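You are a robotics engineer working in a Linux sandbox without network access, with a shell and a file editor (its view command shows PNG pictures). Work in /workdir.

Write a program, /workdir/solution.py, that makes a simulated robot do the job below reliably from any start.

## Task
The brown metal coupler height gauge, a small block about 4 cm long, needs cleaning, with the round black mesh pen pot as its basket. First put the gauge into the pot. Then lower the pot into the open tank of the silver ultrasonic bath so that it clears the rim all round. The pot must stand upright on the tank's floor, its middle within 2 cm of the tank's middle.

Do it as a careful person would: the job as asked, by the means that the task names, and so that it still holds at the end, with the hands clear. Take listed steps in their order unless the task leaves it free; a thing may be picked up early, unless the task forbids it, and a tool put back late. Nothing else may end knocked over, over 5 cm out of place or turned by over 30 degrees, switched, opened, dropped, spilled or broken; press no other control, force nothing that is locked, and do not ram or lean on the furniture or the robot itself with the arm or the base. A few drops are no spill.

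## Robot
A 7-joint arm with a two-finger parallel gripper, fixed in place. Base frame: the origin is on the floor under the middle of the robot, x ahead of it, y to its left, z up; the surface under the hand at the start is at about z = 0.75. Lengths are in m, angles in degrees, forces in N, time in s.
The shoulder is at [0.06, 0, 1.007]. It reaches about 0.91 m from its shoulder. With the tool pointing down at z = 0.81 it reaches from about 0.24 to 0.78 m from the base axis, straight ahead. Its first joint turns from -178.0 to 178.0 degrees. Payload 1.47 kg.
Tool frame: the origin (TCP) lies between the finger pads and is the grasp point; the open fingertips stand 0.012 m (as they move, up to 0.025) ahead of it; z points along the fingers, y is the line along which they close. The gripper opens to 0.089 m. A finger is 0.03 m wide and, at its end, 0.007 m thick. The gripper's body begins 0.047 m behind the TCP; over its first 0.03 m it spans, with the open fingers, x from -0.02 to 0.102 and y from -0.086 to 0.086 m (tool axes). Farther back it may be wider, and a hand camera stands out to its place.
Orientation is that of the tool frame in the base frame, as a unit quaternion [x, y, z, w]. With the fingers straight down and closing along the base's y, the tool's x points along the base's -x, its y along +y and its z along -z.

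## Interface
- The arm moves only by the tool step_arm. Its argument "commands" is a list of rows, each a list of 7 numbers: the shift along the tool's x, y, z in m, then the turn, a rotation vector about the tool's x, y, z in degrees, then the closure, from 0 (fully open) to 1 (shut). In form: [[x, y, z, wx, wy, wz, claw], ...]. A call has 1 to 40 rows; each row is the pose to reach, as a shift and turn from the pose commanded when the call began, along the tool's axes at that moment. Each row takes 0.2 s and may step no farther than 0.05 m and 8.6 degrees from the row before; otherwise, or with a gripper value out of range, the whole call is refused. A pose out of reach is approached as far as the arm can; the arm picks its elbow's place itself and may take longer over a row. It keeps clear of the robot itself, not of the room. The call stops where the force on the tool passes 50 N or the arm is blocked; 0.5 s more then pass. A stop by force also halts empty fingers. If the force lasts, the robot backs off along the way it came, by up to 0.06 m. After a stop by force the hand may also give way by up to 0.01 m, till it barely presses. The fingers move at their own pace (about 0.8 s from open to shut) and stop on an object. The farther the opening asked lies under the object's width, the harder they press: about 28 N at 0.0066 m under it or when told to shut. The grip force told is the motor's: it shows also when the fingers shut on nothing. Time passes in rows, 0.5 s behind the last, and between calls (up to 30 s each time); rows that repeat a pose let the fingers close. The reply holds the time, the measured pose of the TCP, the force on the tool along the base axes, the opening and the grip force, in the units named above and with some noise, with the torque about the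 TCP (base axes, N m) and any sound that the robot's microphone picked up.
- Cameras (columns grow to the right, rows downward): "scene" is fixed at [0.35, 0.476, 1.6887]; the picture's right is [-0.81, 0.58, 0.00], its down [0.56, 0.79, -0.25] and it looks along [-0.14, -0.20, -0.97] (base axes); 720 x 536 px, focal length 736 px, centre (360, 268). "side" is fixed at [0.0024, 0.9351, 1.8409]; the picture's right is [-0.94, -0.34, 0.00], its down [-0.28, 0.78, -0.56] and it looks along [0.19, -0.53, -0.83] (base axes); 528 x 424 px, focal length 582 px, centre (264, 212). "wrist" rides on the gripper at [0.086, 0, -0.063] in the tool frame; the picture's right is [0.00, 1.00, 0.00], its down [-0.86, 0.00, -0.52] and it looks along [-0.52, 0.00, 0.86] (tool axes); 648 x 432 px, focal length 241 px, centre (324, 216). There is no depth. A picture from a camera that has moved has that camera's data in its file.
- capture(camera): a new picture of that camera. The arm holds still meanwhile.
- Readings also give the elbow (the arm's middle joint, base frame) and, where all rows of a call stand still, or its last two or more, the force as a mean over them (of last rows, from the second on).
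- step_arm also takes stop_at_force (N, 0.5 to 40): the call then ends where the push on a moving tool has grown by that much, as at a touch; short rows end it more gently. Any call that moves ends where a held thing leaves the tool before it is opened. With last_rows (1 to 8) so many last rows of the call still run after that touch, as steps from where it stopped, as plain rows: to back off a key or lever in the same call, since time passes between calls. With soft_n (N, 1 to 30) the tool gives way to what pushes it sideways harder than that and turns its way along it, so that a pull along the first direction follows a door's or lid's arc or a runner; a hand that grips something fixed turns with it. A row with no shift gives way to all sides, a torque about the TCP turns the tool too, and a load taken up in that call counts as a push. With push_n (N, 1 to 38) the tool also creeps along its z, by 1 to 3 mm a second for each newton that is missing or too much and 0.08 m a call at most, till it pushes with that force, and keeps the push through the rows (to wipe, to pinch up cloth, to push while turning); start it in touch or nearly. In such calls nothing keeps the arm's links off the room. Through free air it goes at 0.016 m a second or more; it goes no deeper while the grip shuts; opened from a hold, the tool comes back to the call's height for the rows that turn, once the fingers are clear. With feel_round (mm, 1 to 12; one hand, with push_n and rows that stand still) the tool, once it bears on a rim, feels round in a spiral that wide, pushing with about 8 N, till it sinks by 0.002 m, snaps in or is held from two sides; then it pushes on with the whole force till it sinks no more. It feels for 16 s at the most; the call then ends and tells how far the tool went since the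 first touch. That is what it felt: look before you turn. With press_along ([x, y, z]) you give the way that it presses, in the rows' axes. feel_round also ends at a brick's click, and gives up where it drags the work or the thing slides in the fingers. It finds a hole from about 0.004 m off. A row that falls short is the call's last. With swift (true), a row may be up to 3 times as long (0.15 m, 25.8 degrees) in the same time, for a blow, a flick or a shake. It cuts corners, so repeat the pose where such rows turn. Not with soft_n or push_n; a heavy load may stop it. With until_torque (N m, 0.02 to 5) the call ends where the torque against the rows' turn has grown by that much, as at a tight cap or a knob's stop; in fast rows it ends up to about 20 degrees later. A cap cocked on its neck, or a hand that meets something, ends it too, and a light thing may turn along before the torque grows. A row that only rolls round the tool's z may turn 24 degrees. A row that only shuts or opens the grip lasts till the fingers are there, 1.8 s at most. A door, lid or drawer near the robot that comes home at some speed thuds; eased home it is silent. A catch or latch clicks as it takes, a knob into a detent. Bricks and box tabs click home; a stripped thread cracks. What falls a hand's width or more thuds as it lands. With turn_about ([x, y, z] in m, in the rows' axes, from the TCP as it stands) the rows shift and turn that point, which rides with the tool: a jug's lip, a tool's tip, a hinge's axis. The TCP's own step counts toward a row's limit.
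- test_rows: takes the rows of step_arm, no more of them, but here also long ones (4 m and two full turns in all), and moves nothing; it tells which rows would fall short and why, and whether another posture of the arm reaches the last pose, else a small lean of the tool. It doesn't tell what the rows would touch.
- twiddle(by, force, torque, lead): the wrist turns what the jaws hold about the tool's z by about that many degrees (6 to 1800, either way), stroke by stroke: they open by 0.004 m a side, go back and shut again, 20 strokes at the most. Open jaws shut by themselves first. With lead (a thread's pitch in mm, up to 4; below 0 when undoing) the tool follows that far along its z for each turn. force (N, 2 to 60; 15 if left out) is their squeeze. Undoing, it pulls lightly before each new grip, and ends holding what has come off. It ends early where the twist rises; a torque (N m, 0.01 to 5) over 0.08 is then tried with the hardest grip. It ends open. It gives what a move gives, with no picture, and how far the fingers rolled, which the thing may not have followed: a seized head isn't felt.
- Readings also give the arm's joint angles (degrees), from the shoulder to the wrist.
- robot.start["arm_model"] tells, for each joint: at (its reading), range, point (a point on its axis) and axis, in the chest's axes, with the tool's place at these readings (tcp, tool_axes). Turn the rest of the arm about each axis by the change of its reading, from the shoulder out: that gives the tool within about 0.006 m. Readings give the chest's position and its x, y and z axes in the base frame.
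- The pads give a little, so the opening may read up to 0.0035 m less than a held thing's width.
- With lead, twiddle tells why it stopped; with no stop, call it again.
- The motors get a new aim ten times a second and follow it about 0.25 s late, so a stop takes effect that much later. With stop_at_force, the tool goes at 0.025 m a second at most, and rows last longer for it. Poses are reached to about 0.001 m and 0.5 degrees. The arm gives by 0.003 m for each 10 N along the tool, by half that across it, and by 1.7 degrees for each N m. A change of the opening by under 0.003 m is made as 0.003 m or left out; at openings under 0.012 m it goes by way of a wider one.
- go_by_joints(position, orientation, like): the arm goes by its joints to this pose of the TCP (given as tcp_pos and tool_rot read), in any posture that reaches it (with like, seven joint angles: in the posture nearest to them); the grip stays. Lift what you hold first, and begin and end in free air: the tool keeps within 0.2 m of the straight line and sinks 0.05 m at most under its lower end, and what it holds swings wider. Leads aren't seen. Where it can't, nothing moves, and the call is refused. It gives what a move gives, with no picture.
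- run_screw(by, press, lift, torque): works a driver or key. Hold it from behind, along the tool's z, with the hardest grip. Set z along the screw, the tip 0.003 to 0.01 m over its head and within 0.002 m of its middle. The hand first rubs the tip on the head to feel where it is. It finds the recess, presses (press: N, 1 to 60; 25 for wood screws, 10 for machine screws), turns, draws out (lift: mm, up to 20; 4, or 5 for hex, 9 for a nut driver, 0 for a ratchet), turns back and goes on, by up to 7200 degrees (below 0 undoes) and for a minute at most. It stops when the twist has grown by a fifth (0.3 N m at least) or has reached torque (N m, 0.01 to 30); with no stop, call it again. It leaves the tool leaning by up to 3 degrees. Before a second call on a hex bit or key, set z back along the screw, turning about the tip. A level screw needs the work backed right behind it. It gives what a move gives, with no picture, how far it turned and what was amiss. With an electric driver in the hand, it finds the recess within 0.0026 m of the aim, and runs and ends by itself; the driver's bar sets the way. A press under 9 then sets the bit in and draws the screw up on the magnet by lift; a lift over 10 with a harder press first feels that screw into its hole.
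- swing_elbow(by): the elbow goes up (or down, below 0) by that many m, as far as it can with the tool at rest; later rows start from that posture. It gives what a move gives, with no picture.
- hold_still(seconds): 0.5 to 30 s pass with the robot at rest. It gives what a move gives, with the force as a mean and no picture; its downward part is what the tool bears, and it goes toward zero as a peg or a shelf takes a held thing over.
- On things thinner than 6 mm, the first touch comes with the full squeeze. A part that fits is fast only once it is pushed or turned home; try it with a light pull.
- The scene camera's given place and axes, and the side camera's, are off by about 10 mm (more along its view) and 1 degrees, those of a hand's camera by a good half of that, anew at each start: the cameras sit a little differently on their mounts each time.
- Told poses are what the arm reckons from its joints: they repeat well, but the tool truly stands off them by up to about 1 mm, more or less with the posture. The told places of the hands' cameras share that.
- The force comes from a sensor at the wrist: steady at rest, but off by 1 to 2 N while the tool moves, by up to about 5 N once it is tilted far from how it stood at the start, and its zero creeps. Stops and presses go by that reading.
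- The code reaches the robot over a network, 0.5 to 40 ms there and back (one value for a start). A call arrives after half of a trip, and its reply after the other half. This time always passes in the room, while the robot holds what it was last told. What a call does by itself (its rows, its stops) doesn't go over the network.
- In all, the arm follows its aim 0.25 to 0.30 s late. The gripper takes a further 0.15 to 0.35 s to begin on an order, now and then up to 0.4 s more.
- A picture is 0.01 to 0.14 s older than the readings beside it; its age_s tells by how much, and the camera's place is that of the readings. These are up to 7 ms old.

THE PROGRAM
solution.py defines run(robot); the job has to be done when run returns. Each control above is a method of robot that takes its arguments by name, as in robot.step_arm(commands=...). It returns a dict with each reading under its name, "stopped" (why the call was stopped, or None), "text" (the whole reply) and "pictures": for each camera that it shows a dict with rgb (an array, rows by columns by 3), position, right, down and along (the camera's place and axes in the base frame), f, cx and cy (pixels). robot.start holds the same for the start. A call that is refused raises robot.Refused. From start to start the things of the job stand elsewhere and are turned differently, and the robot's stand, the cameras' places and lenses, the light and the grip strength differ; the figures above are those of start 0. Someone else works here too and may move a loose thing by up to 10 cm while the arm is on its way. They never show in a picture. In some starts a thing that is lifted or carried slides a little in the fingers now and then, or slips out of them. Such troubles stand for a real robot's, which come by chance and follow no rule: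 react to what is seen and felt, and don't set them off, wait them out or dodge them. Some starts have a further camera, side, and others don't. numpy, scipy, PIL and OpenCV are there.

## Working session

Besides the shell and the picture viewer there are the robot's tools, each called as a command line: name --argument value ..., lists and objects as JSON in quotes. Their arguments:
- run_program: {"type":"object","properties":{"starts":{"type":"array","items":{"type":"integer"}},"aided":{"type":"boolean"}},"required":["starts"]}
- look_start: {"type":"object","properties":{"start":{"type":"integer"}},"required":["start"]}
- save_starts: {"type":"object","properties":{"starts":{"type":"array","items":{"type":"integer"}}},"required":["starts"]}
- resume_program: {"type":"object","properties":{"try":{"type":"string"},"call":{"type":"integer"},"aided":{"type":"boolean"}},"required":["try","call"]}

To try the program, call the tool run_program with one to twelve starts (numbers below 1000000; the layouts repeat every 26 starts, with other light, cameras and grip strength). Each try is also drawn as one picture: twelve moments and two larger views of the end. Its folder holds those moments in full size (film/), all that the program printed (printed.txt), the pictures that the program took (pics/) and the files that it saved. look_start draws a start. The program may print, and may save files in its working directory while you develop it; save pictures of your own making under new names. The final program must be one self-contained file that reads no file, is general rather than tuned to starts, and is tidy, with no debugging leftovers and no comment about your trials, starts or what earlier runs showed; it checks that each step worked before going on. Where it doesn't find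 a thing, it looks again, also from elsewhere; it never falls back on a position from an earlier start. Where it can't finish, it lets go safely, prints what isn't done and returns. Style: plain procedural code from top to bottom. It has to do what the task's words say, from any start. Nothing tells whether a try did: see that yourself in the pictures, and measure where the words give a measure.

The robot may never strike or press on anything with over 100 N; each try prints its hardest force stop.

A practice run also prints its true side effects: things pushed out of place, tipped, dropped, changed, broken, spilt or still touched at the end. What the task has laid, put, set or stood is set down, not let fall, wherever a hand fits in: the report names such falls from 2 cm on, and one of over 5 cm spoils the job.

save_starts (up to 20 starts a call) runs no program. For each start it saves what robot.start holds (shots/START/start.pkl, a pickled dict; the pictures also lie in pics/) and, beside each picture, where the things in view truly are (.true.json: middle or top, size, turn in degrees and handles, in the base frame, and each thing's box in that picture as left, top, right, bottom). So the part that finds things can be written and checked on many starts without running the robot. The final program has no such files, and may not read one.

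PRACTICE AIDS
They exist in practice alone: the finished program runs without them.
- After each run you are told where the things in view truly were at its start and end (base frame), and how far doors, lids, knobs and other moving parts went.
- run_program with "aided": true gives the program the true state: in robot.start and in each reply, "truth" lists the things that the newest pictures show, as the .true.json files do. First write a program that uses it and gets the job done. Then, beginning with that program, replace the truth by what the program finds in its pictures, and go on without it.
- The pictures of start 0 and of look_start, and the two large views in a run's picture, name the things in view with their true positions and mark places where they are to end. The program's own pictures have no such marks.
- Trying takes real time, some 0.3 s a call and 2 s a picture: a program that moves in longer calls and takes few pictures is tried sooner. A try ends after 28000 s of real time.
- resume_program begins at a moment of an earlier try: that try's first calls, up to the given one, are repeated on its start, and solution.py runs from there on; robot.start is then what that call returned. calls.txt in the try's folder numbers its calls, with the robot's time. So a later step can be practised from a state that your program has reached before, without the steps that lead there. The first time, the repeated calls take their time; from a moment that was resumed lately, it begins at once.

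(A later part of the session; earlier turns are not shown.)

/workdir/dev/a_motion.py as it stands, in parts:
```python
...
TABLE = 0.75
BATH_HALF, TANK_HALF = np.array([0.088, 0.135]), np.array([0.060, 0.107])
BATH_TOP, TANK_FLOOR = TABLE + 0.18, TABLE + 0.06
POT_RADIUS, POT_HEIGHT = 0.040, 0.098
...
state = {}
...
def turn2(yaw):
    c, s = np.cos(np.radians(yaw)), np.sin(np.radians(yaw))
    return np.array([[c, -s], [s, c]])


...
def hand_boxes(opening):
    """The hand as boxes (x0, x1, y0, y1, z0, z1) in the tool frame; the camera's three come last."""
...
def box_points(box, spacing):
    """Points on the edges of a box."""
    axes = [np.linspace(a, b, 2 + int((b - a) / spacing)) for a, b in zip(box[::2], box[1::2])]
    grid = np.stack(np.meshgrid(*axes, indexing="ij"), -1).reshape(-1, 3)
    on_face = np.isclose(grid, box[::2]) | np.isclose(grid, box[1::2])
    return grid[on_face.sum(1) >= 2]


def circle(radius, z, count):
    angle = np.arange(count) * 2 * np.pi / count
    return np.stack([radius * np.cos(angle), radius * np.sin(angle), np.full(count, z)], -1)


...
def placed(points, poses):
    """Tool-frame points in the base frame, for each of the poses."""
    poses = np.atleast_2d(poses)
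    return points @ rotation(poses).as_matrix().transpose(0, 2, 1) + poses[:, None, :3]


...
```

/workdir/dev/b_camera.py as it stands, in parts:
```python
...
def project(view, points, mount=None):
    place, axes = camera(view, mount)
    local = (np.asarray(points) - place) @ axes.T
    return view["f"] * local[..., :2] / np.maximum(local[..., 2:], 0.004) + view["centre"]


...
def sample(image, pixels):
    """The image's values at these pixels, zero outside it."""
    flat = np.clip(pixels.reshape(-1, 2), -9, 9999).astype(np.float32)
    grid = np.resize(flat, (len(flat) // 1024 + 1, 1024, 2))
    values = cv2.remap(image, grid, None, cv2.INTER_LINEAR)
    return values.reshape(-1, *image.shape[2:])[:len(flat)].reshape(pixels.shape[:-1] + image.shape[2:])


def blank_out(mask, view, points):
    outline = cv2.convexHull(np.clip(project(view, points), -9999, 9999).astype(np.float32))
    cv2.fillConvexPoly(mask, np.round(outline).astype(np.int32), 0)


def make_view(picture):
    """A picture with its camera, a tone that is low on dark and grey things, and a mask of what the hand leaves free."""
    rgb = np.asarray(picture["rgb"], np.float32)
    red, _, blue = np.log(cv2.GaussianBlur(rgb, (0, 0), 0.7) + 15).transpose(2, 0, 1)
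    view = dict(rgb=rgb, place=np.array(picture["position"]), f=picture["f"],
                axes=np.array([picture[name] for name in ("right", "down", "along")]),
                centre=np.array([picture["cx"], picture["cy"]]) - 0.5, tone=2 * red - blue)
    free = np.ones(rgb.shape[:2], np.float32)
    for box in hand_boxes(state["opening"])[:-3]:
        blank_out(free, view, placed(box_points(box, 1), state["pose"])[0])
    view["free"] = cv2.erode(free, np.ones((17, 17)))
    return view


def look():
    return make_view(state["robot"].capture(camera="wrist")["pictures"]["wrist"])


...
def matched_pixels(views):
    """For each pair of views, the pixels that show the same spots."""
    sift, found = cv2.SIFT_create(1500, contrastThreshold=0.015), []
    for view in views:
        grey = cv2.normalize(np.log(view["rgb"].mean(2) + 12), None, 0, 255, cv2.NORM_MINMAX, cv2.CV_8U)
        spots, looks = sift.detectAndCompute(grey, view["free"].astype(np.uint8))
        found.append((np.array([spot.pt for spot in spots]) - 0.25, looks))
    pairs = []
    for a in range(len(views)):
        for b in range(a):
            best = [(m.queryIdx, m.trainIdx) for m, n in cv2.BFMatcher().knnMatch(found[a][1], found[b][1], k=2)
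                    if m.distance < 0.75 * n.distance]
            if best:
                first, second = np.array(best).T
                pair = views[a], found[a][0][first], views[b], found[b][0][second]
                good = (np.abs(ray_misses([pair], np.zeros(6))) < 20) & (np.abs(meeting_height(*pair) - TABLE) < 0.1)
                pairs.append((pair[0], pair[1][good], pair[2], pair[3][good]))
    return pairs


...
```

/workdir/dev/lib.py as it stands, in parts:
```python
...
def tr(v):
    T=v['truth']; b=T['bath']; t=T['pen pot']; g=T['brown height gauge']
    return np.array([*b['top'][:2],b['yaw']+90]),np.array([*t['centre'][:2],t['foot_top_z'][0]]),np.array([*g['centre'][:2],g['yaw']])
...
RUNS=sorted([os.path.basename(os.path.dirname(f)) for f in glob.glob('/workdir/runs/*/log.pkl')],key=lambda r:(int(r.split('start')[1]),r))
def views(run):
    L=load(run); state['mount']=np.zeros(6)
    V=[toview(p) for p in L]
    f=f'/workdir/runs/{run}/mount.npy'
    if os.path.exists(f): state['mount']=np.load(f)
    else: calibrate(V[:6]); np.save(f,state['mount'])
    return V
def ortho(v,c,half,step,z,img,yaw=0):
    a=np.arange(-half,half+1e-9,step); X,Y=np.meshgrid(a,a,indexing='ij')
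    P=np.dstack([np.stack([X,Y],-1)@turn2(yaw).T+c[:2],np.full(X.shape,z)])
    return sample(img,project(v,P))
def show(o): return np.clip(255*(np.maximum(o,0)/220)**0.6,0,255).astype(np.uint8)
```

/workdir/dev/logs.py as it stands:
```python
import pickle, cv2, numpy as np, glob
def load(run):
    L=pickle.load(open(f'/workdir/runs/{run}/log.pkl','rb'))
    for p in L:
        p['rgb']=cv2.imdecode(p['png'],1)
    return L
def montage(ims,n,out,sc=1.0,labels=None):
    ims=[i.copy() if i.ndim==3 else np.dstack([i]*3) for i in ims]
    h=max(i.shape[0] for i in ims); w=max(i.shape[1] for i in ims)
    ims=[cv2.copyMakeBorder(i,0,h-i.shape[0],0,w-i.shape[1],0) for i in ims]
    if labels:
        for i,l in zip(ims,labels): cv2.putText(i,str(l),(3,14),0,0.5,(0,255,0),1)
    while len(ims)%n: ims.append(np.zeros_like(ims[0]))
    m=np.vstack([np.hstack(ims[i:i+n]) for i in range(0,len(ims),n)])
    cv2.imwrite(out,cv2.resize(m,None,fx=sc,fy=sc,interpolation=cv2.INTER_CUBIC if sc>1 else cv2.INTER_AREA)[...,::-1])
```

View /workdir/m1.png

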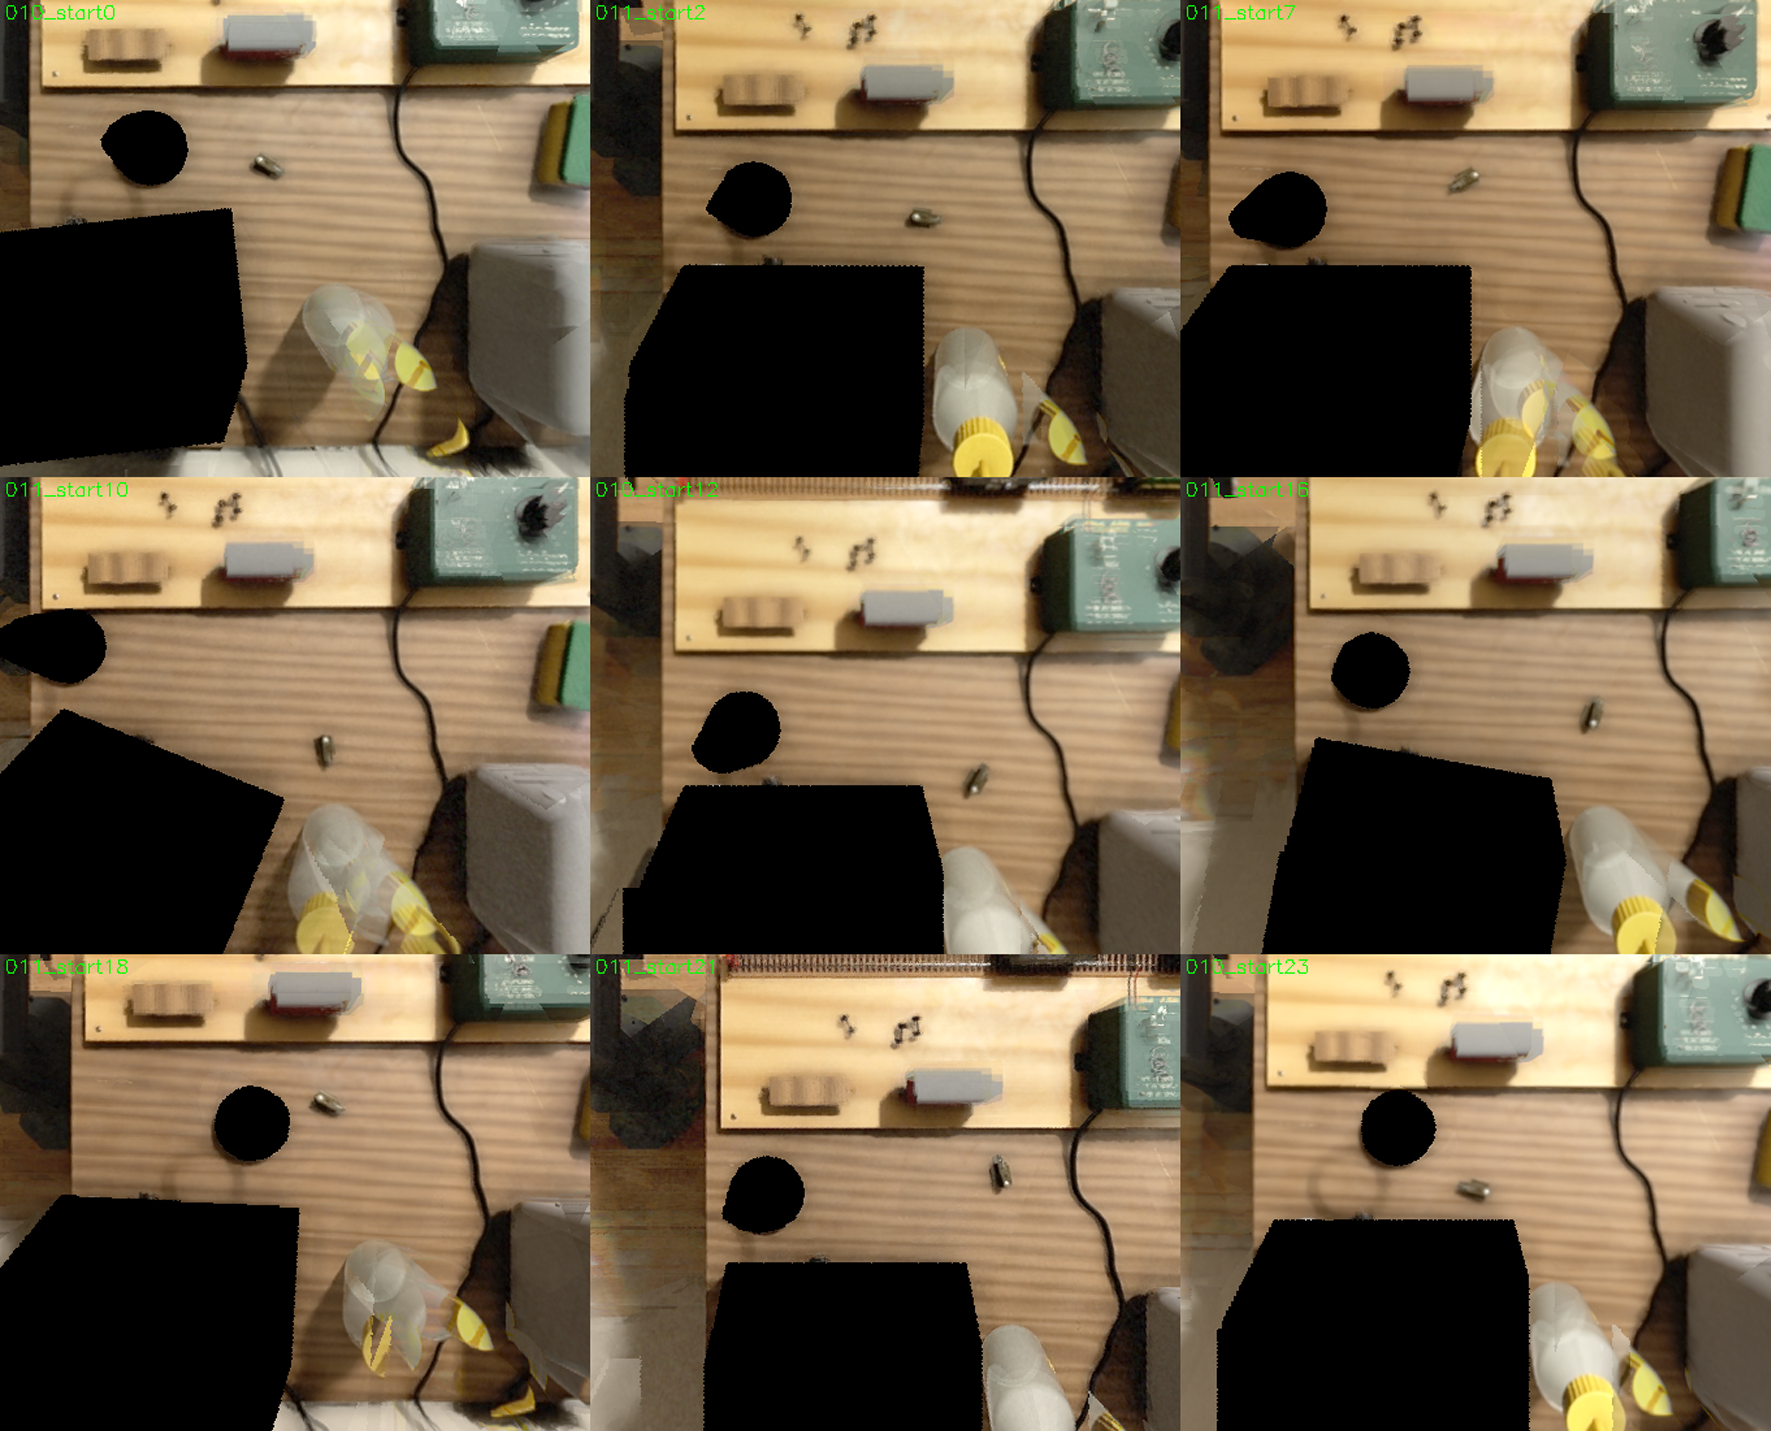

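```bash
cd /workdir/dev; cat > t9.py <<'EOF'
from lib import *
rows=[];lab=[]
for r in RUNS:
    V=views(r)
    v=[v for v in V if v['tag']=='g45'][0]
    g=tr(v)[2]; o=show(ortho(v,g,0.03,0.0002,0.754,v['rgb'],g[2]))
    for x in (-0.0185,0,0.0185):
        for y in (-0.011,0.011):
            cv2.circle(o,(int(150+y/0.0002),int(150+x/0.0002)),2,(0,255,0),-1)
    rows.append(o); lab.append(r[4:]+' %d'%((v['pose'][3]-g[2]+90)%360-90))
montage(rows,6,'../m1.png',1.0,lab)
EOF
time python t9.py
```

```text
real	0m4.066s
user	0m3.963s
sys	0m0.246s
```

View /workdir/m1.png

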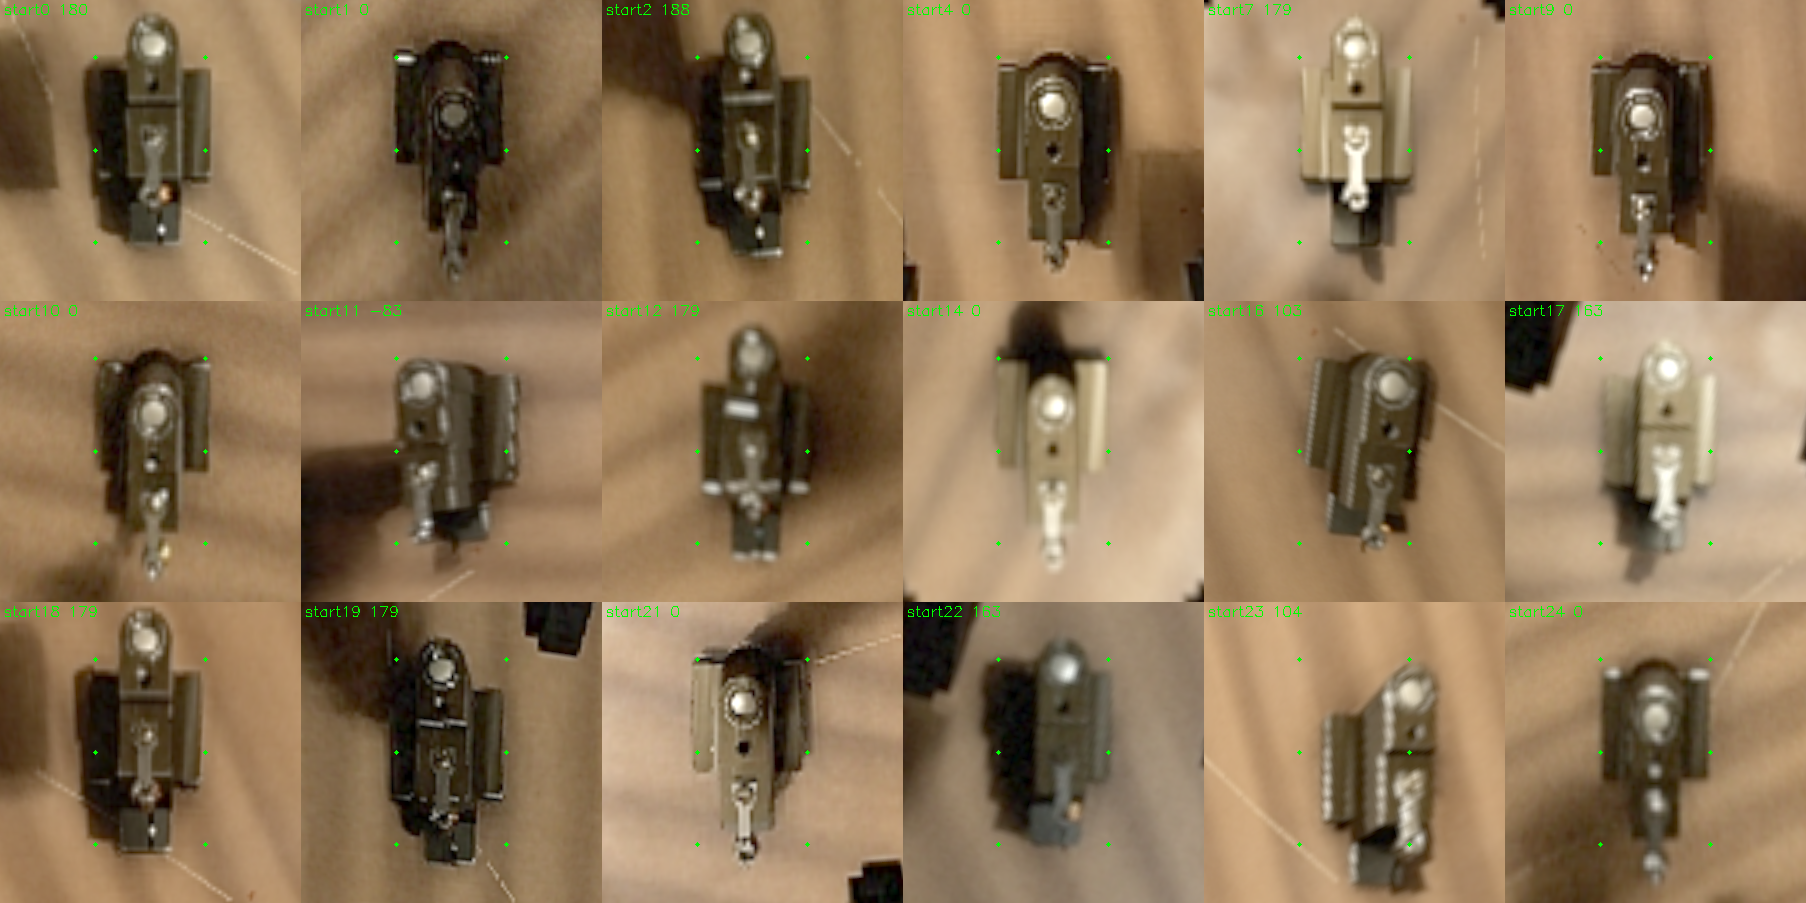

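```bash
cd /workdir/dev; python - <<'EOF'
s=open('b_camera.py').read()
i=s.index('def make_view'); j=s.index('def look()')
s=s[:i]+'''def make_view(picture):
    """A picture with its camera, its tones (lightness, warmth) and a mask of what the hand leaves free."""
    rgb = np.asarray(picture["rgb"], np.float32)
    logs = np.log(cv2.GaussianBlur(rgb, (0, 0), 0.7) + 15)
    view = dict(rgb=rgb, tones=np.dstack([logs.mean(2), 1.5 * (logs[..., 0] - logs[..., 2])]),
                place=np.array(picture["position"]), f=picture["f"],
                axes=np.array([picture[name] for name in ("right", "down", "along")]),
                centre=np.array([picture["cx"], picture["cy"]]) - 0.5)
    free = np.ones(rgb.shape[:2], np.float32)
    for box in hand_boxes(state["opening"])[:-3]:
        blank_out(free, view, placed(box_points(box, 1), state["pose"])[0])
    view["free"] = cv2.erode(free, np.ones((17, 17)))
    return view


'''+s[j:]
s=s.replace('''cv2.normalize(np.log(view["rgb"].mean(2) + 12), None''','''cv2.normalize(np.log(view["rgb"].mean(2) + 12), None''')
open('b_camera.py','w').write(s)
EOF
cat > c_find.py <<'EOF'


# ---------------------------------------------------------------- finding things

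def laid_out(points, guesses):
    """A thing's points in the base frame, for each guess (x, y, yaw) at its place."""
    guesses = np.atleast_2d(guesses)
    turns = Rotation.from_rotvec(np.radians(guesses[:, 2:]) * [0, 0, 1]).as_matrix()
    return points @ turns.transpose(0, 2, 1) + guesses[:, None] * [1, 1, 0]


def ring_edge(radius, z, count, x=0.0):
    """An edge is a pair: points on it, and level unit vectors across it."""
    return circle(radius, z, count) + [x, 0, 0], circle(1, 0, count)


def straight_edges(lines, count):
    """Edges (x0, y0, x1, y1, z) and their mirror images in y; the vectors point to their right."""
    points, across = [], []
    for x0, y0, x1, y1, z in lines:
        right = np.array([y1 - y0, x0 - x1, 0]) / np.hypot(x1 - x0, y1 - y0)
        for mirror in ([1, 1, 1], [1, -1, 1]):
            points.append(np.linspace([x0, y0, z], [x1, y1, z], count) * mirror)
            across.append(np.tile(right * mirror, (count, 1)))
    return np.vstack(points), np.vstack(across)


def probe(views, points, offsets, guesses, measure):
    """For each guess, the mean over all views of a measure of the tones round each of the points."""
    places = laid_out(np.vstack([points + offset for offset in offsets]), guesses)
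    total, seen = 0, 0.15 * len(points)
    for view in views:
        pixels = project(view, places)
        free = np.min(np.split(sample(view["free"], pixels), len(offsets), axis=1), 0)
        total = total + (free * measure(*np.split(sample(view["tones"], pixels), len(offsets), axis=1))).sum(1)
        seen = seen + free.sum(1)
    return total / seen


def lighter_outside(views, edge, gap, guesses):
    """From -1 to 1, how surely the side that the edge's vectors point to is the lighter one."""
    return probe(views, edge[0], [gap * edge[1], -gap * edge[1]], guesses,
                 lambda outside, inside: np.tanh((outside - inside)[..., 0] / 0.35))


def edge_shows(views, edge, gap, guesses):
    """From 0 to 1, by how much more the tones change across the edge than along it."""
    def change(first, second):
        return np.tanh(np.linalg.norm(first - second, axis=-1) / 0.3)

    across, along = gap * edge[1], gap * np.cross(edge[1], [0, 0, 1])
    return np.maximum(probe(views, edge[0], [across, -across, along, -along], guesses,
                            lambda a, b, c, d: change(a, b) - change(c, d)), 0)


def search(score, middle, steps, counts):
    """The best guess on a grid round the middle, and its score."""
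    axes = [at + step * np.arange(-count, count + 1) for at, step, count in zip(middle, steps, counts)]
    guesses = np.stack(np.meshgrid(*axes), -1).reshape(-1, 3)
    scores = np.concatenate([score(part) for part in np.array_split(guesses, len(guesses) // 2000 + 1)])
    return guesses[scores.argmax()], scores.max()


def find_bath(views, near, within):
    """The bath's place, by its light rim round the dark tank; or None."""
    def score(gap, count):
        x, y = TANK_HALF
        edge = straight_edges([(x, 0.1 * y, x, 0.85 * y, BATH_TOP), (-x, 0.85 * y, -x, 0.1 * y, BATH_TOP),
                               (0.75 * x, y, -0.75 * x, y, BATH_TOP)], count)
        return lambda guesses: lighter_outside(views, edge, gap, guesses)

    count = int(within / 0.014)
    bath, _ = search(score(0.013, 3), [*near[:2], 0], (0.014, 0.014, 7), (count, count, 13))
    for gap in (0.005, 0.002):
        bath, fit = search(score(gap, 8), bath, (gap / 2, gap / 2, gap * 250), (5, 5, 4))
    state['dbg'] = fit
    return bath if fit > 0.4 else None


def find_pot(views, near, within, foot=TABLE):
    """The upright pot's place and the height of its foot, by its base and the rim above it; or None."""
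    def score(gap, count):
        top = foot + POT_HEIGHT - 0.002
        base = ring_edge(POT_RADIUS - 0.001, foot + 0.004, count)
        rim = np.hstack([ring_edge(POT_RADIUS, top, count), ring_edge(POT_RADIUS - 0.0032, top, count)])
        return lambda guesses: np.sqrt(edge_shows(views, base, gap, guesses) * edge_shows(views, rim, 0.75 * gap, guesses))

    count = int(within / 0.003)
    pot, _ = search(score(0.003, 20), [*near[:2], 0], (0.003, 0.003, 0), (count, count, 0))
    pot, fit = search(score(0.002, 60), pot, (0.0005, 0.0005, 0), (8, 8, 0))
    state['dbg'] = fit
    return np.array([*pot[:2], foot]) if fit > 0.3 else None


def pot_outline(pot):
    return np.vstack([circle(POT_RADIUS + 0.002, z, 16) for z in (0, POT_HEIGHT)]) + pot


def table_map(views, near, within):
    """The table from above, 2 mm to a cell: the cells' places and their colours, NaN where no view shows them."""
    axis = np.arange(-within, within + 0.001, 0.002)
    places = np.stack(np.meshgrid(near[0] + axis, near[1] + axis, [TABLE + 0.006], indexing="ij"), -1)[:, :, 0]
    bath = laid_out(box_points((-0.092, 0.090, -0.137, 0.137, TABLE, BATH_TOP), 1), state["bath"])[0]
    layers = []
    for view in views:
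        free, pixels = view["free"].copy(), project(view, places)
        blank_out(free, view, bath)
        blank_out(free, view, pot_outline(state["pot"]))
        layers.append(np.where(sample(free, pixels)[..., None] > 0.99, sample(view["rgb"], pixels), np.nan))
    return places, np.ma.median(np.ma.masked_invalid(layers), axis=0).filled(np.nan)
EOF
cat > t10.py <<'EOF'
from lib import *
import warnings; warnings.simplefilter('ignore')
rows=[];lab=[]
for r in RUNS[::3]:
    V=views(r)
    for W in (V[:6],[v for v in V if v['tag']=='g110'][:1],[v for v in V if v['tag']=='g45'][:1]):
        b,p,g=tr(W[-1]); state.update(bath=b,pot=p)
        t=time.time(); P,C=table_map(W,(0.3,0.55),0.28 )
        seen=np.isfinite(C[...,0]).astype(np.float32)
        B=cv2.GaussianBlur(np.nan_to_num(C),(0,0),1.0)/cv2.GaussianBlur(seen,(0,0),1.0)[...,None]
        red=(B[...,0]-B[...,1])/(B[...,0]+10); yel=(B[...,1]-B[...,2])/(B[...,0]+10)
        rows+= [np.clip(np.nan_to_num(red)*600*seen,0,255).astype(np.uint8),np.clip(np.nan_to_num(yel)*500*seen,0,255).astype(np.uint8)]; lab+=[r,'']
montage(rows,6,'../m1.png',1.0,lab)
EOF
time python t10.py
```

```text
real	0m3.097s
user	0m3.120s
sys	0m0.152s
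```

View /workdir/m1.png

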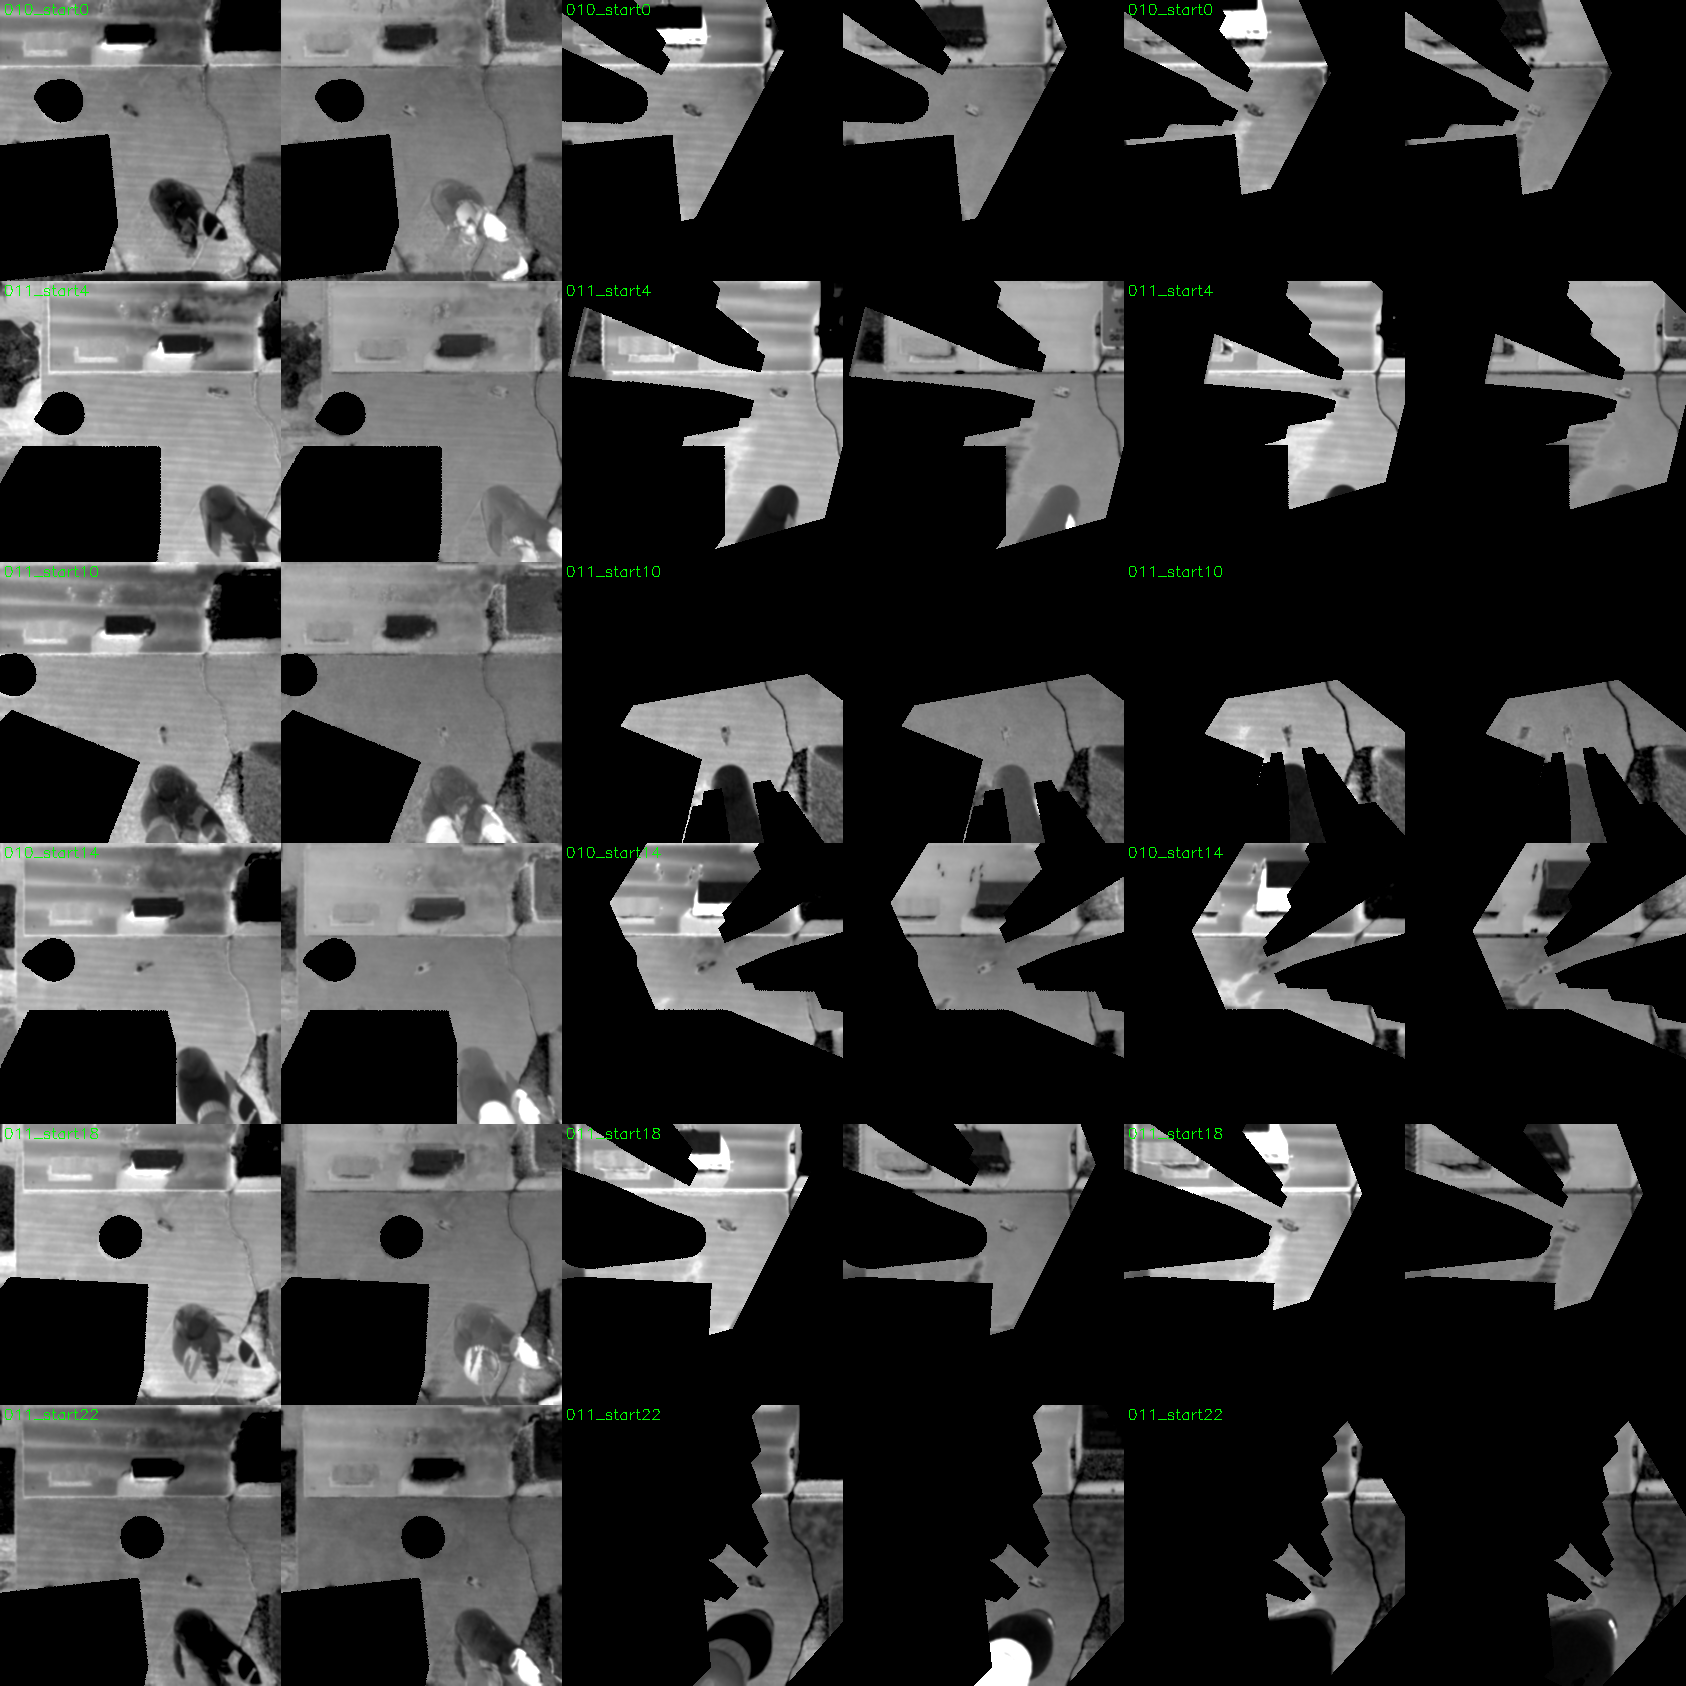

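```bash
cd /workdir/dev; cat >> c_find.py <<'EOF'


def smoothed(image, cells):
    """A blur that leaves out what is not known."""
    known = np.isfinite(image).astype(np.float32)
    blur = cv2.GaussianBlur(np.nan_to_num(image).astype(np.float32), (0, 0), cells)
    return np.where(known > 0, blur / np.maximum(cv2.GaussianBlur(known, (0, 0), cells), 1e-6), np.nan)


def island(image):
    """By how much each spot of a map stands out above nearly all of a gauge-sized ring round it."""
    padded = np.pad(smoothed(image, 1.2), 13, constant_values=np.nan)
    ring = np.array([np.roll(padded, shift, (0, 1))[13:-13, 13:-13]
                     for shift in np.round(circle(13, 0, 16)[:, :2]).astype(int)])
    high = np.sort(np.nan_to_num(ring, nan=-9), axis=0)[-3]
    return np.where(np.isfinite(ring).sum(0) >= 8, np.nan_to_num(smoothed(image, 2.5) - high).clip(0), 0)


def olive_spots(views, near, within, count):
    """The places that look most like a small olive thing on the redder wood, the best first."""
    places, colours = table_map(views, near, within)
    red, green, blue = smoothed(colours, 0.8).transpose(2, 0, 1)
    score = island((2 * green - red - blue) / (red + 15)) * island(-np.log(np.maximum(red - green, 0) + 8))
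    spots = []
    for _ in range(count):
        best = places[np.unravel_index(score.argmax(), score.shape)]
        spots.append(np.array([*best[:2], np.sqrt(score.max())]))
        score[np.linalg.norm(places - best, axis=-1) < 0.025] = 0
    return spots


def fit_gauge(views, spot, gap):
    """The gauge's place and yaw near the spot, by the edges of its foot and column and its light screw; and the fit."""
    edges = straight_edges([(-0.015, 0.011, 0.003, 0.011, TABLE + 0.003), (-0.013, 0.005, 0.007, 0.005, TABLE + 0.011),
                            (0.007, 0.005, 0.016, 0.005, TABLE + 0.002)], 7)
    ends = straight_edges([(-0.017, 0.0065, -0.017, 0.010, TABLE + 0.003), (0.005, 0.0065, 0.005, 0.010, TABLE + 0.003)], 2)
    edges, screw = np.hstack([edges, ends]), ring_edge(0.0028, TABLE + 0.0125, 8, x=-0.0135)

    def score(guesses):
        return edge_shows(views, edges, gap, guesses) - 0.3 * lighter_outside(views, screw, 1.5 * gap, guesses)

    gauge, _ = search(score, [*spot[:2], 0], (0.0015, 0.0015, 8), (6, 6, 22))
    return search(score, gauge, (0.0005, 0.0005, 1.5), (3, 3, 5))
EOF
cat > t11.py <<'EOF'
from lib import *
import warnings; warnings.simplefilter('ignore')
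for r in RUNS:
    V=views(r); print(r[4:],end=' ')
    sets=[(V[:6],(0.33,0.52),0.3,0.002)]+[([v],None,0.13,0.0012) for v in V if v['tag'] in ('g110','g45') and v['truth']['brown height gauge']['centre'][2]<0.758][:4]
    for W,near,w,gap in sets:
        b,p,g=tr(W[-1]); state.update(bath=b,pot=p)
        S=olive_spots(W,g if near is None else near,w,4)
        ok=[np.linalg.norm(s[:2]-g[:2])<0.015 for s in S]
        F=[fit_gauge(W,s,gap) for s in S]
        t=[(s[2],f) for s,f,o in zip(S,F,ok) if o]; n=[(s[2],f[1]) for s,f,o in zip(S,F,ok) if not o]
        if t:
            e=t[0][1][0]-g; print('| %.2f/%.2f %.2f/%.2f [%.0f %.0f %.0f]'%(t[0][0],max(x[0] for x in n),t[0][1][1],max(x[1] for x in n),*(e[:2]@turn2(g[2])*1000),(e[2]+180)%360-180),end=' ')
        else: print('| MISS',W[0]['tag'],end=' ')
    print()
EOF
time python t11.py
```

```text
start0 | 0.24/0.40 0.65/0.24 [0 1 0] | 0.29/0.03 0.65/0.32 [0 2 -1] | 0.26/0.03 0.68/0.38 [-0 2 -1] 
start1 | 0.24/0.46 0.66/0.21 [-0 1 0] | 0.25/0.03 0.72/0.40 [-2 -0 0] | 0.04/0.05 0.63/0.45 [-1 -1 2] 
start2 | 0.23/0.25 0.66/0.22 [0 2 2] | 0.21/0.22 0.66/0.34 [2 1 0] | 0.21/0.26 0.61/0.32 [-9 1 -179] 
start4 | 0.21/0.23 0.52/0.22 [-1 -2 0] | 0.27/0.04 0.73/0.38 [0 -0 2] | 0.25/0.11 0.74/0.45 [0 -0 2] 
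start7 | 0.23/0.17 0.58/0.39 [1 -1 -2] | 0.20/0.38 0.53/0.53 [-1 0 2] | 0.18/0.22 0.57/0.44 [-0 0 0] 
start9 | 0.21/0.22 0.59/0.26 [2 -2 -2] | 0.26/0.04 0.76/0.42 [0 -1 0] | 0.24/0.56 0.70/0.33 [-0 -2 0] 
start10 | 0.23/0.19 0.65/0.31 [-0 1 -0] | 0.27/0.06 0.67/0.31 [-1 1 -4] | 0.24/0.13 0.70/0.37 [-1 1 -0] 
start11 | 0.22/0.29 0.46/0.23 [1 -1 -2] | 0.26/0.05 0.61/0.48 [1 1 0] | 0.23/0.06 0.54/0.56 [1 2 2] | 0.25/0.19 0.52/0.39 [1 1 1] | 0.24/0.23 0.56/0.40 [2 0 0] 
start12 | 0.24/0.28 0.56/0.30 [-0 2 1] | 0.29/0.07 0.58/0.49 [1 1 -0] | 0.20/0.17 0.51/0.53 [-8 -0 -178] 
start14 | 0.24/0.21 0.57/0.19 [1 0 1] | 0.22/0.29 0.54/0.51 [0 1 2] | 0.20/0.13 0.56/0.59 [-1 1 2] 
start16 | 0.23/0.17 0.58/0.17 [-1 -2 1] | 0.27/0.32 0.62/0.43 [-1 -0 -0] | 0.28/0.07 0.63/0.45 [-1 3 -6] | 0.26/0.61 0.73/0.49 [-1 -0 0] | 0.27/0.06 0.74/0.46 [-1 0 0] 
start17 | 0.24/0.47 0.50/0.30 [-0 1 2] | 0.25/0.05 0.53/0.23 [1 2 0] | 0.25/0.06 0.54/0.41 [1 2 0] 
start18 | 0.21/0.22 0.60/0.32 [0 -0 0] | 0.25/0.07 0.68/0.39 [1 -0 0] | 0.21/0.12 0.60/0.49 [-1 -1 0] 
start19 | 0.23/0.39 0.59/0.20 [2 0 2] | 0.20/0.02 0.61/0.27 [3 0 0] | 0.18/0.01 0.61/0.33 [4 0 0] 
start21 | 0.23/0.19 0.60/0.34 [-1 -1 1] | 0.22/0.15 0.54/0.37 [-3 -1 -2] | 0.21/0.18 0.59/0.37 [-2 -2 -2] 
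start22 | 0.25/0.31 0.66/0.22 [0 2 0] | 0.29/0.05 0.63/0.41 [0 1 0] | 0.28/0.06 0.62/0.40 [-0 2 0] | 0.29/0.05 0.61/0.39 [1 1 0] | 0.31/0.06 0.63/0.39 [1 2 0] 
start23 | 0.22/0.26 0.63/0.29 [1 2 0] | 0.27/0.37 0.57/0.29 [-2 -1 0] | 0.27/0.05 0.64/0.32 [8 5 -2] | 0.28/0.07 0.69/0.64 [1 1 -2] | 0.27/0.03 0.71/0.44 [-0 0 -1] 
start24 | 0.26/0.18 0.60/0.18 [1 -0 1] | 0.27/0.09 0.67/0.50 [1 1 1] | 0.24/0.06 0.66/0.49 [1 -0 2] 
real	1m6.089s
user	1m9.311s
sys	0m2.258s
```

```bash
cd /workdir/dev; cat > t12.py <<'EOF'
from lib import *
import warnings; warnings.simplefilter('ignore')
ims=[];lab=[]
for r in RUNS:
    V=views(r)
    sets=[(V[:6],(0.33,0.52),0.3,0.002)]+[([v],None,0.15,0.0012) for v in V if v['tag'] in ('g110','g45','lost','moved','potview')]
    for W,near,w,gap in sets:
        b,p,g=tr(W[-1]); state.update(bath=b,pot=p)
        S=olive_spots(W,g if near is None else near,w,5)
        for s in S:
            if np.linalg.norm(s[:2]-g[:2])<0.015 or s[2]<0.1: continue
            q,f=fit_gauge(W,s,gap)
            if f>0.33:
                ims.append(show(ortho(W[0],q,0.05,0.0005,0.755,W[0]['rgb'],q[2]))); lab.append('%s %s %.2f %.2f'%(r[9:],W[0]['tag'],s[2],f))
print(len(ims))
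montage(ims[:40],8,'../m1.png',1.0,lab)
EOF
time python t12.py
```

```text
39
real	0m48.686s
user	0m52.043s
sys	0m1.370s
```

View /workdir/m1.png

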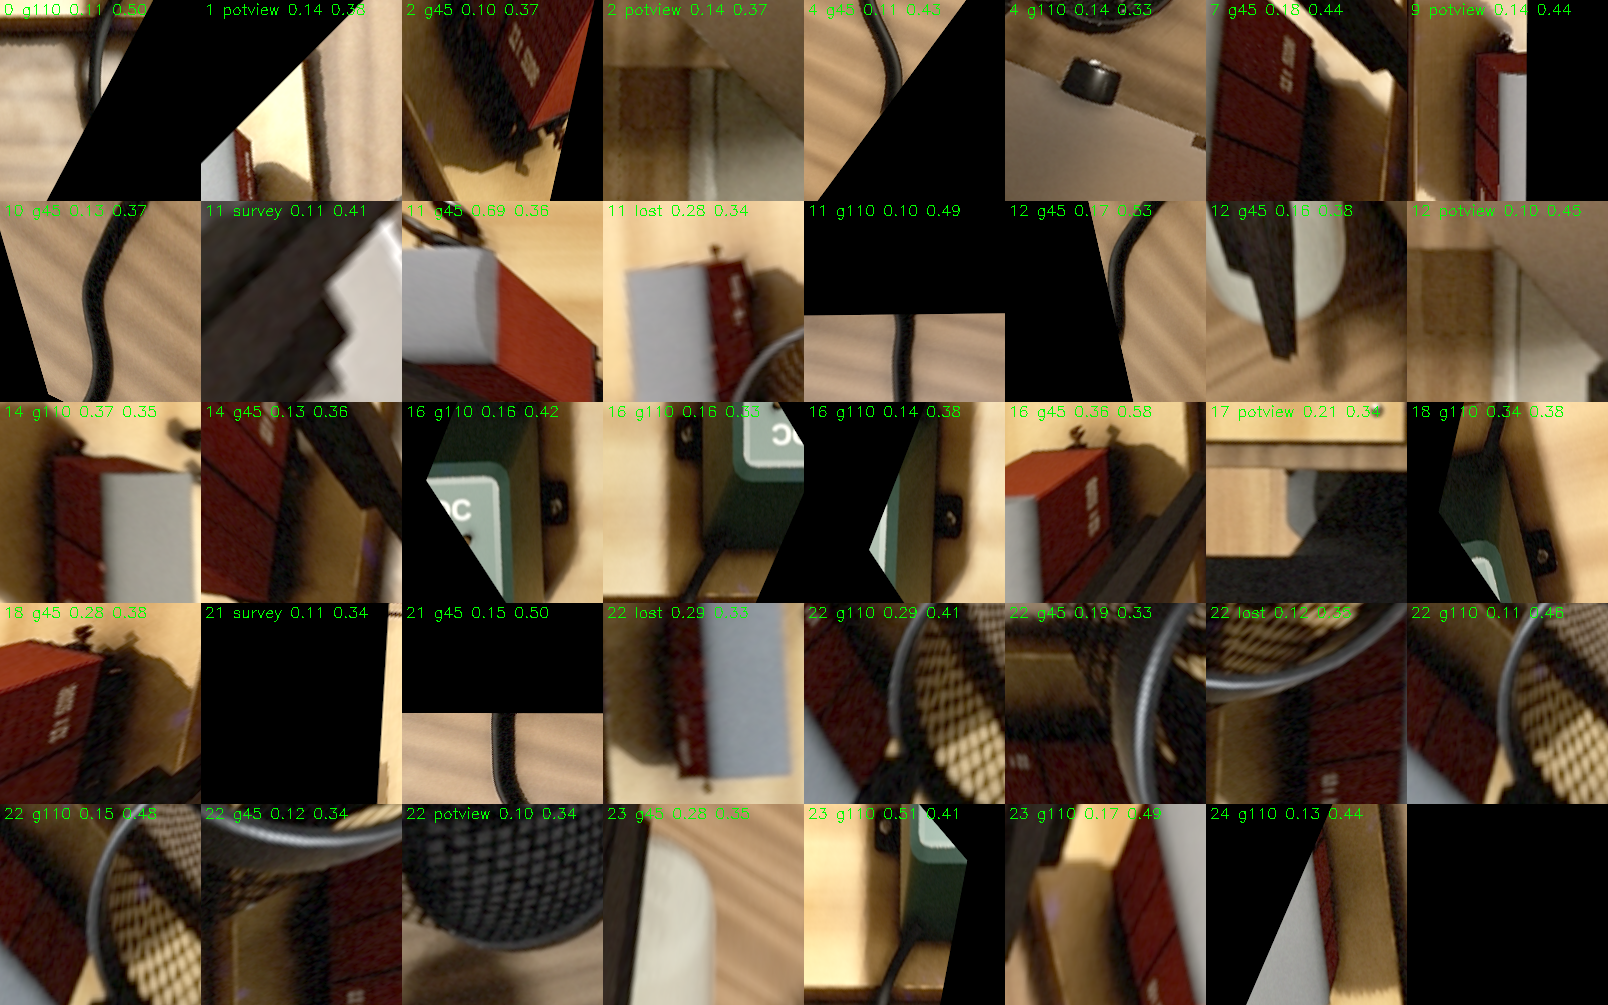

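```bash
cd /workdir/dev; python - <<'EOF'
s=open('c_find.py').read()
s=s.replace('def table_map(views, near, within):','def table_map(views, near, within, z=TABLE + 0.006):').replace('near[1] + axis, [TABLE + 0.006]','near[1] + axis, [z]')
open('c_find.py','w').write(s)
EOF
cat > t13.py <<'EOF'
from lib import *
import warnings; warnings.simplefilter('ignore')
ims=[];lab=[];ims2=[]
for r in RUNS:
    V=views(r); b,p,g=tr(V[5]); state.update(bath=b,pot=p)
    w=np.array(V[5]['truth']['wash bottle']['centre'][:2])
    out=[]
    for z in (0.90,0.91,0.92):
        P,C=table_map(V[:6],(0.33,0.52),0.3,z)
        R,G,B=C.transpose(2,0,1); y=np.nan_to_num(smoothed((np.minimum(R,G)-B)/(R+40),5))
        i=np.unravel_index(y.argmax(),y.shape); far=np.linalg.norm(P[...,:2]-w,axis=-1)>0.07
        out.append('%s %.2f/%.2f'%(np.round((P[i][:2]-w)*1000),y.max(),y[far].max()))
    print(r[4:],*out,sep=' | ',end=' ')
    P,C=table_map(V[:6],(0.33,0.52),0.3)
    R,G,B=smoothed(C,1.5).transpose(2,0,1); F=np.dstack([np.log(G+15)/8,(R-G)/(R+15),(G-B)/(R+15)])
    ring=np.abs(np.linalg.norm(P[...,:2]-p[:2],axis=-1)-0.06)<0.008
    ref=np.nanmedian(F[ring],0); d=np.linalg.norm(F-ref,axis=-1)
    ims.append(np.clip(np.nan_to_num(d,nan=0.25)*1000,0,255).astype(np.uint8)); lab.append(r[4:])
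    ims[-1]=np.dstack([ims[-1],np.where(d<0.08,200,ims[-1]),ims[-1]]).astype(np.uint8)
    print(ref.round(2))
montage(ims,6,'../m1.png',1.0,lab)
EOF
time python t13.py
```

```text
start0 | [-11.   5.] 0.50/0.30 | [-17.   1.] 0.49/0.30 | [-23.  -5.] 0.49/0.30 [0.55 0.23 0.24]
start1 | [-9.  7.] 0.50/0.29 | [-19.  -1.] 0.49/0.29 | [-27.  -9.] 0.48/0.29 [0.58 0.21 0.21]
start2 | [-9.  7.] 0.50/0.31 | [-17.   1.] 0.49/0.30 | [-25.  -7.] 0.48/0.30 [0.53 0.26 0.27]
start4 | [-9. 11.] 0.53/0.32 | [-17.   3.] 0.52/0.29 | [-25.  -7.] 0.52/0.29 [0.54 0.28 0.25]
start7 | [-11.   5.] 0.49/0.30 | [-19.  -1.] 0.48/0.30 | [-25.  -5.] 0.48/0.30 [0.53 0.29 0.27]
start9 | [-11.   7.] 0.48/0.28 | [-19.  -1.] 0.48/0.27 | [-27.  -9.] 0.47/0.27 [0.56 0.26 0.21]
start10 | [-11.   5.] 0.49/0.29 | [-19.  -1.] 0.49/0.29 | [-27.  -5.] 0.48/0.29 [0.54 0.27 0.25]
start11 | [-11.   3.] 0.48/0.26 | [-19.  -5.] 0.47/0.26 | [-27. -11.] 0.47/0.26 [0.55 0.24 0.19]
start12 | [-9.  5.] 0.50/0.31 | [-19.  -1.] 0.49/0.31 | [-29.  -9.] 0.49/0.31 [0.56 0.27 0.25]
start14 | [-9.  5.] 0.50/0.31 | [-17.  -1.] 0.50/0.31 | [-27.  -9.] 0.50/0.31 [0.56 0.27 0.27]
start16 | [-5. 11.] 0.50/0.30 | [-15.   1.] 0.49/0.29 | [-23.  -9.] 0.49/0.29 [0.55 0.25 0.24]
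start17 | [-11.   5.] 0.51/0.29 | [-15.  -1.] 0.50/0.30 | [-21.  -7.] 0.50/0.30 [0.58 0.21 0.22]
start18 | [-9.  5.] 0.48/0.29 | [-15.  -1.] 0.47/0.29 | [-21.  -7.] 0.46/0.29 [0.56 0.27 0.22]
start19 | [-11.   9.] 0.48/0.28 | [-17.   1.] 0.47/0.28 | [-21.  -5.] 0.46/0.28 [0.55 0.21 0.22]
start21 | [-5. 11.] 0.48/0.28 | [-17.   1.] 0.47/0.28 | [-27.  -7.] 0.47/0.28 [0.55 0.27 0.23]
start22 | [-9.  7.] 0.49/0.26 | [-17.   1.] 0.49/0.26 | [-25.  -7.] 0.48/0.26 [0.56 0.17 0.18]
start23 | [-9.  3.] 0.50/0.30 | [-17.  -3.] 0.49/0.30 | [-25. -11.] 0.49/0.29 [0.58 0.25 0.22]
start24 | [-5.  7.] 0.49/0.29 | [-15.  -3.] 0.48/0.29 | [-25. -11.] 0.48/0.28 [0.58 0.23 0.23]
real	0m12.898s
user	0m12.787s
sys	0m0.213s
```

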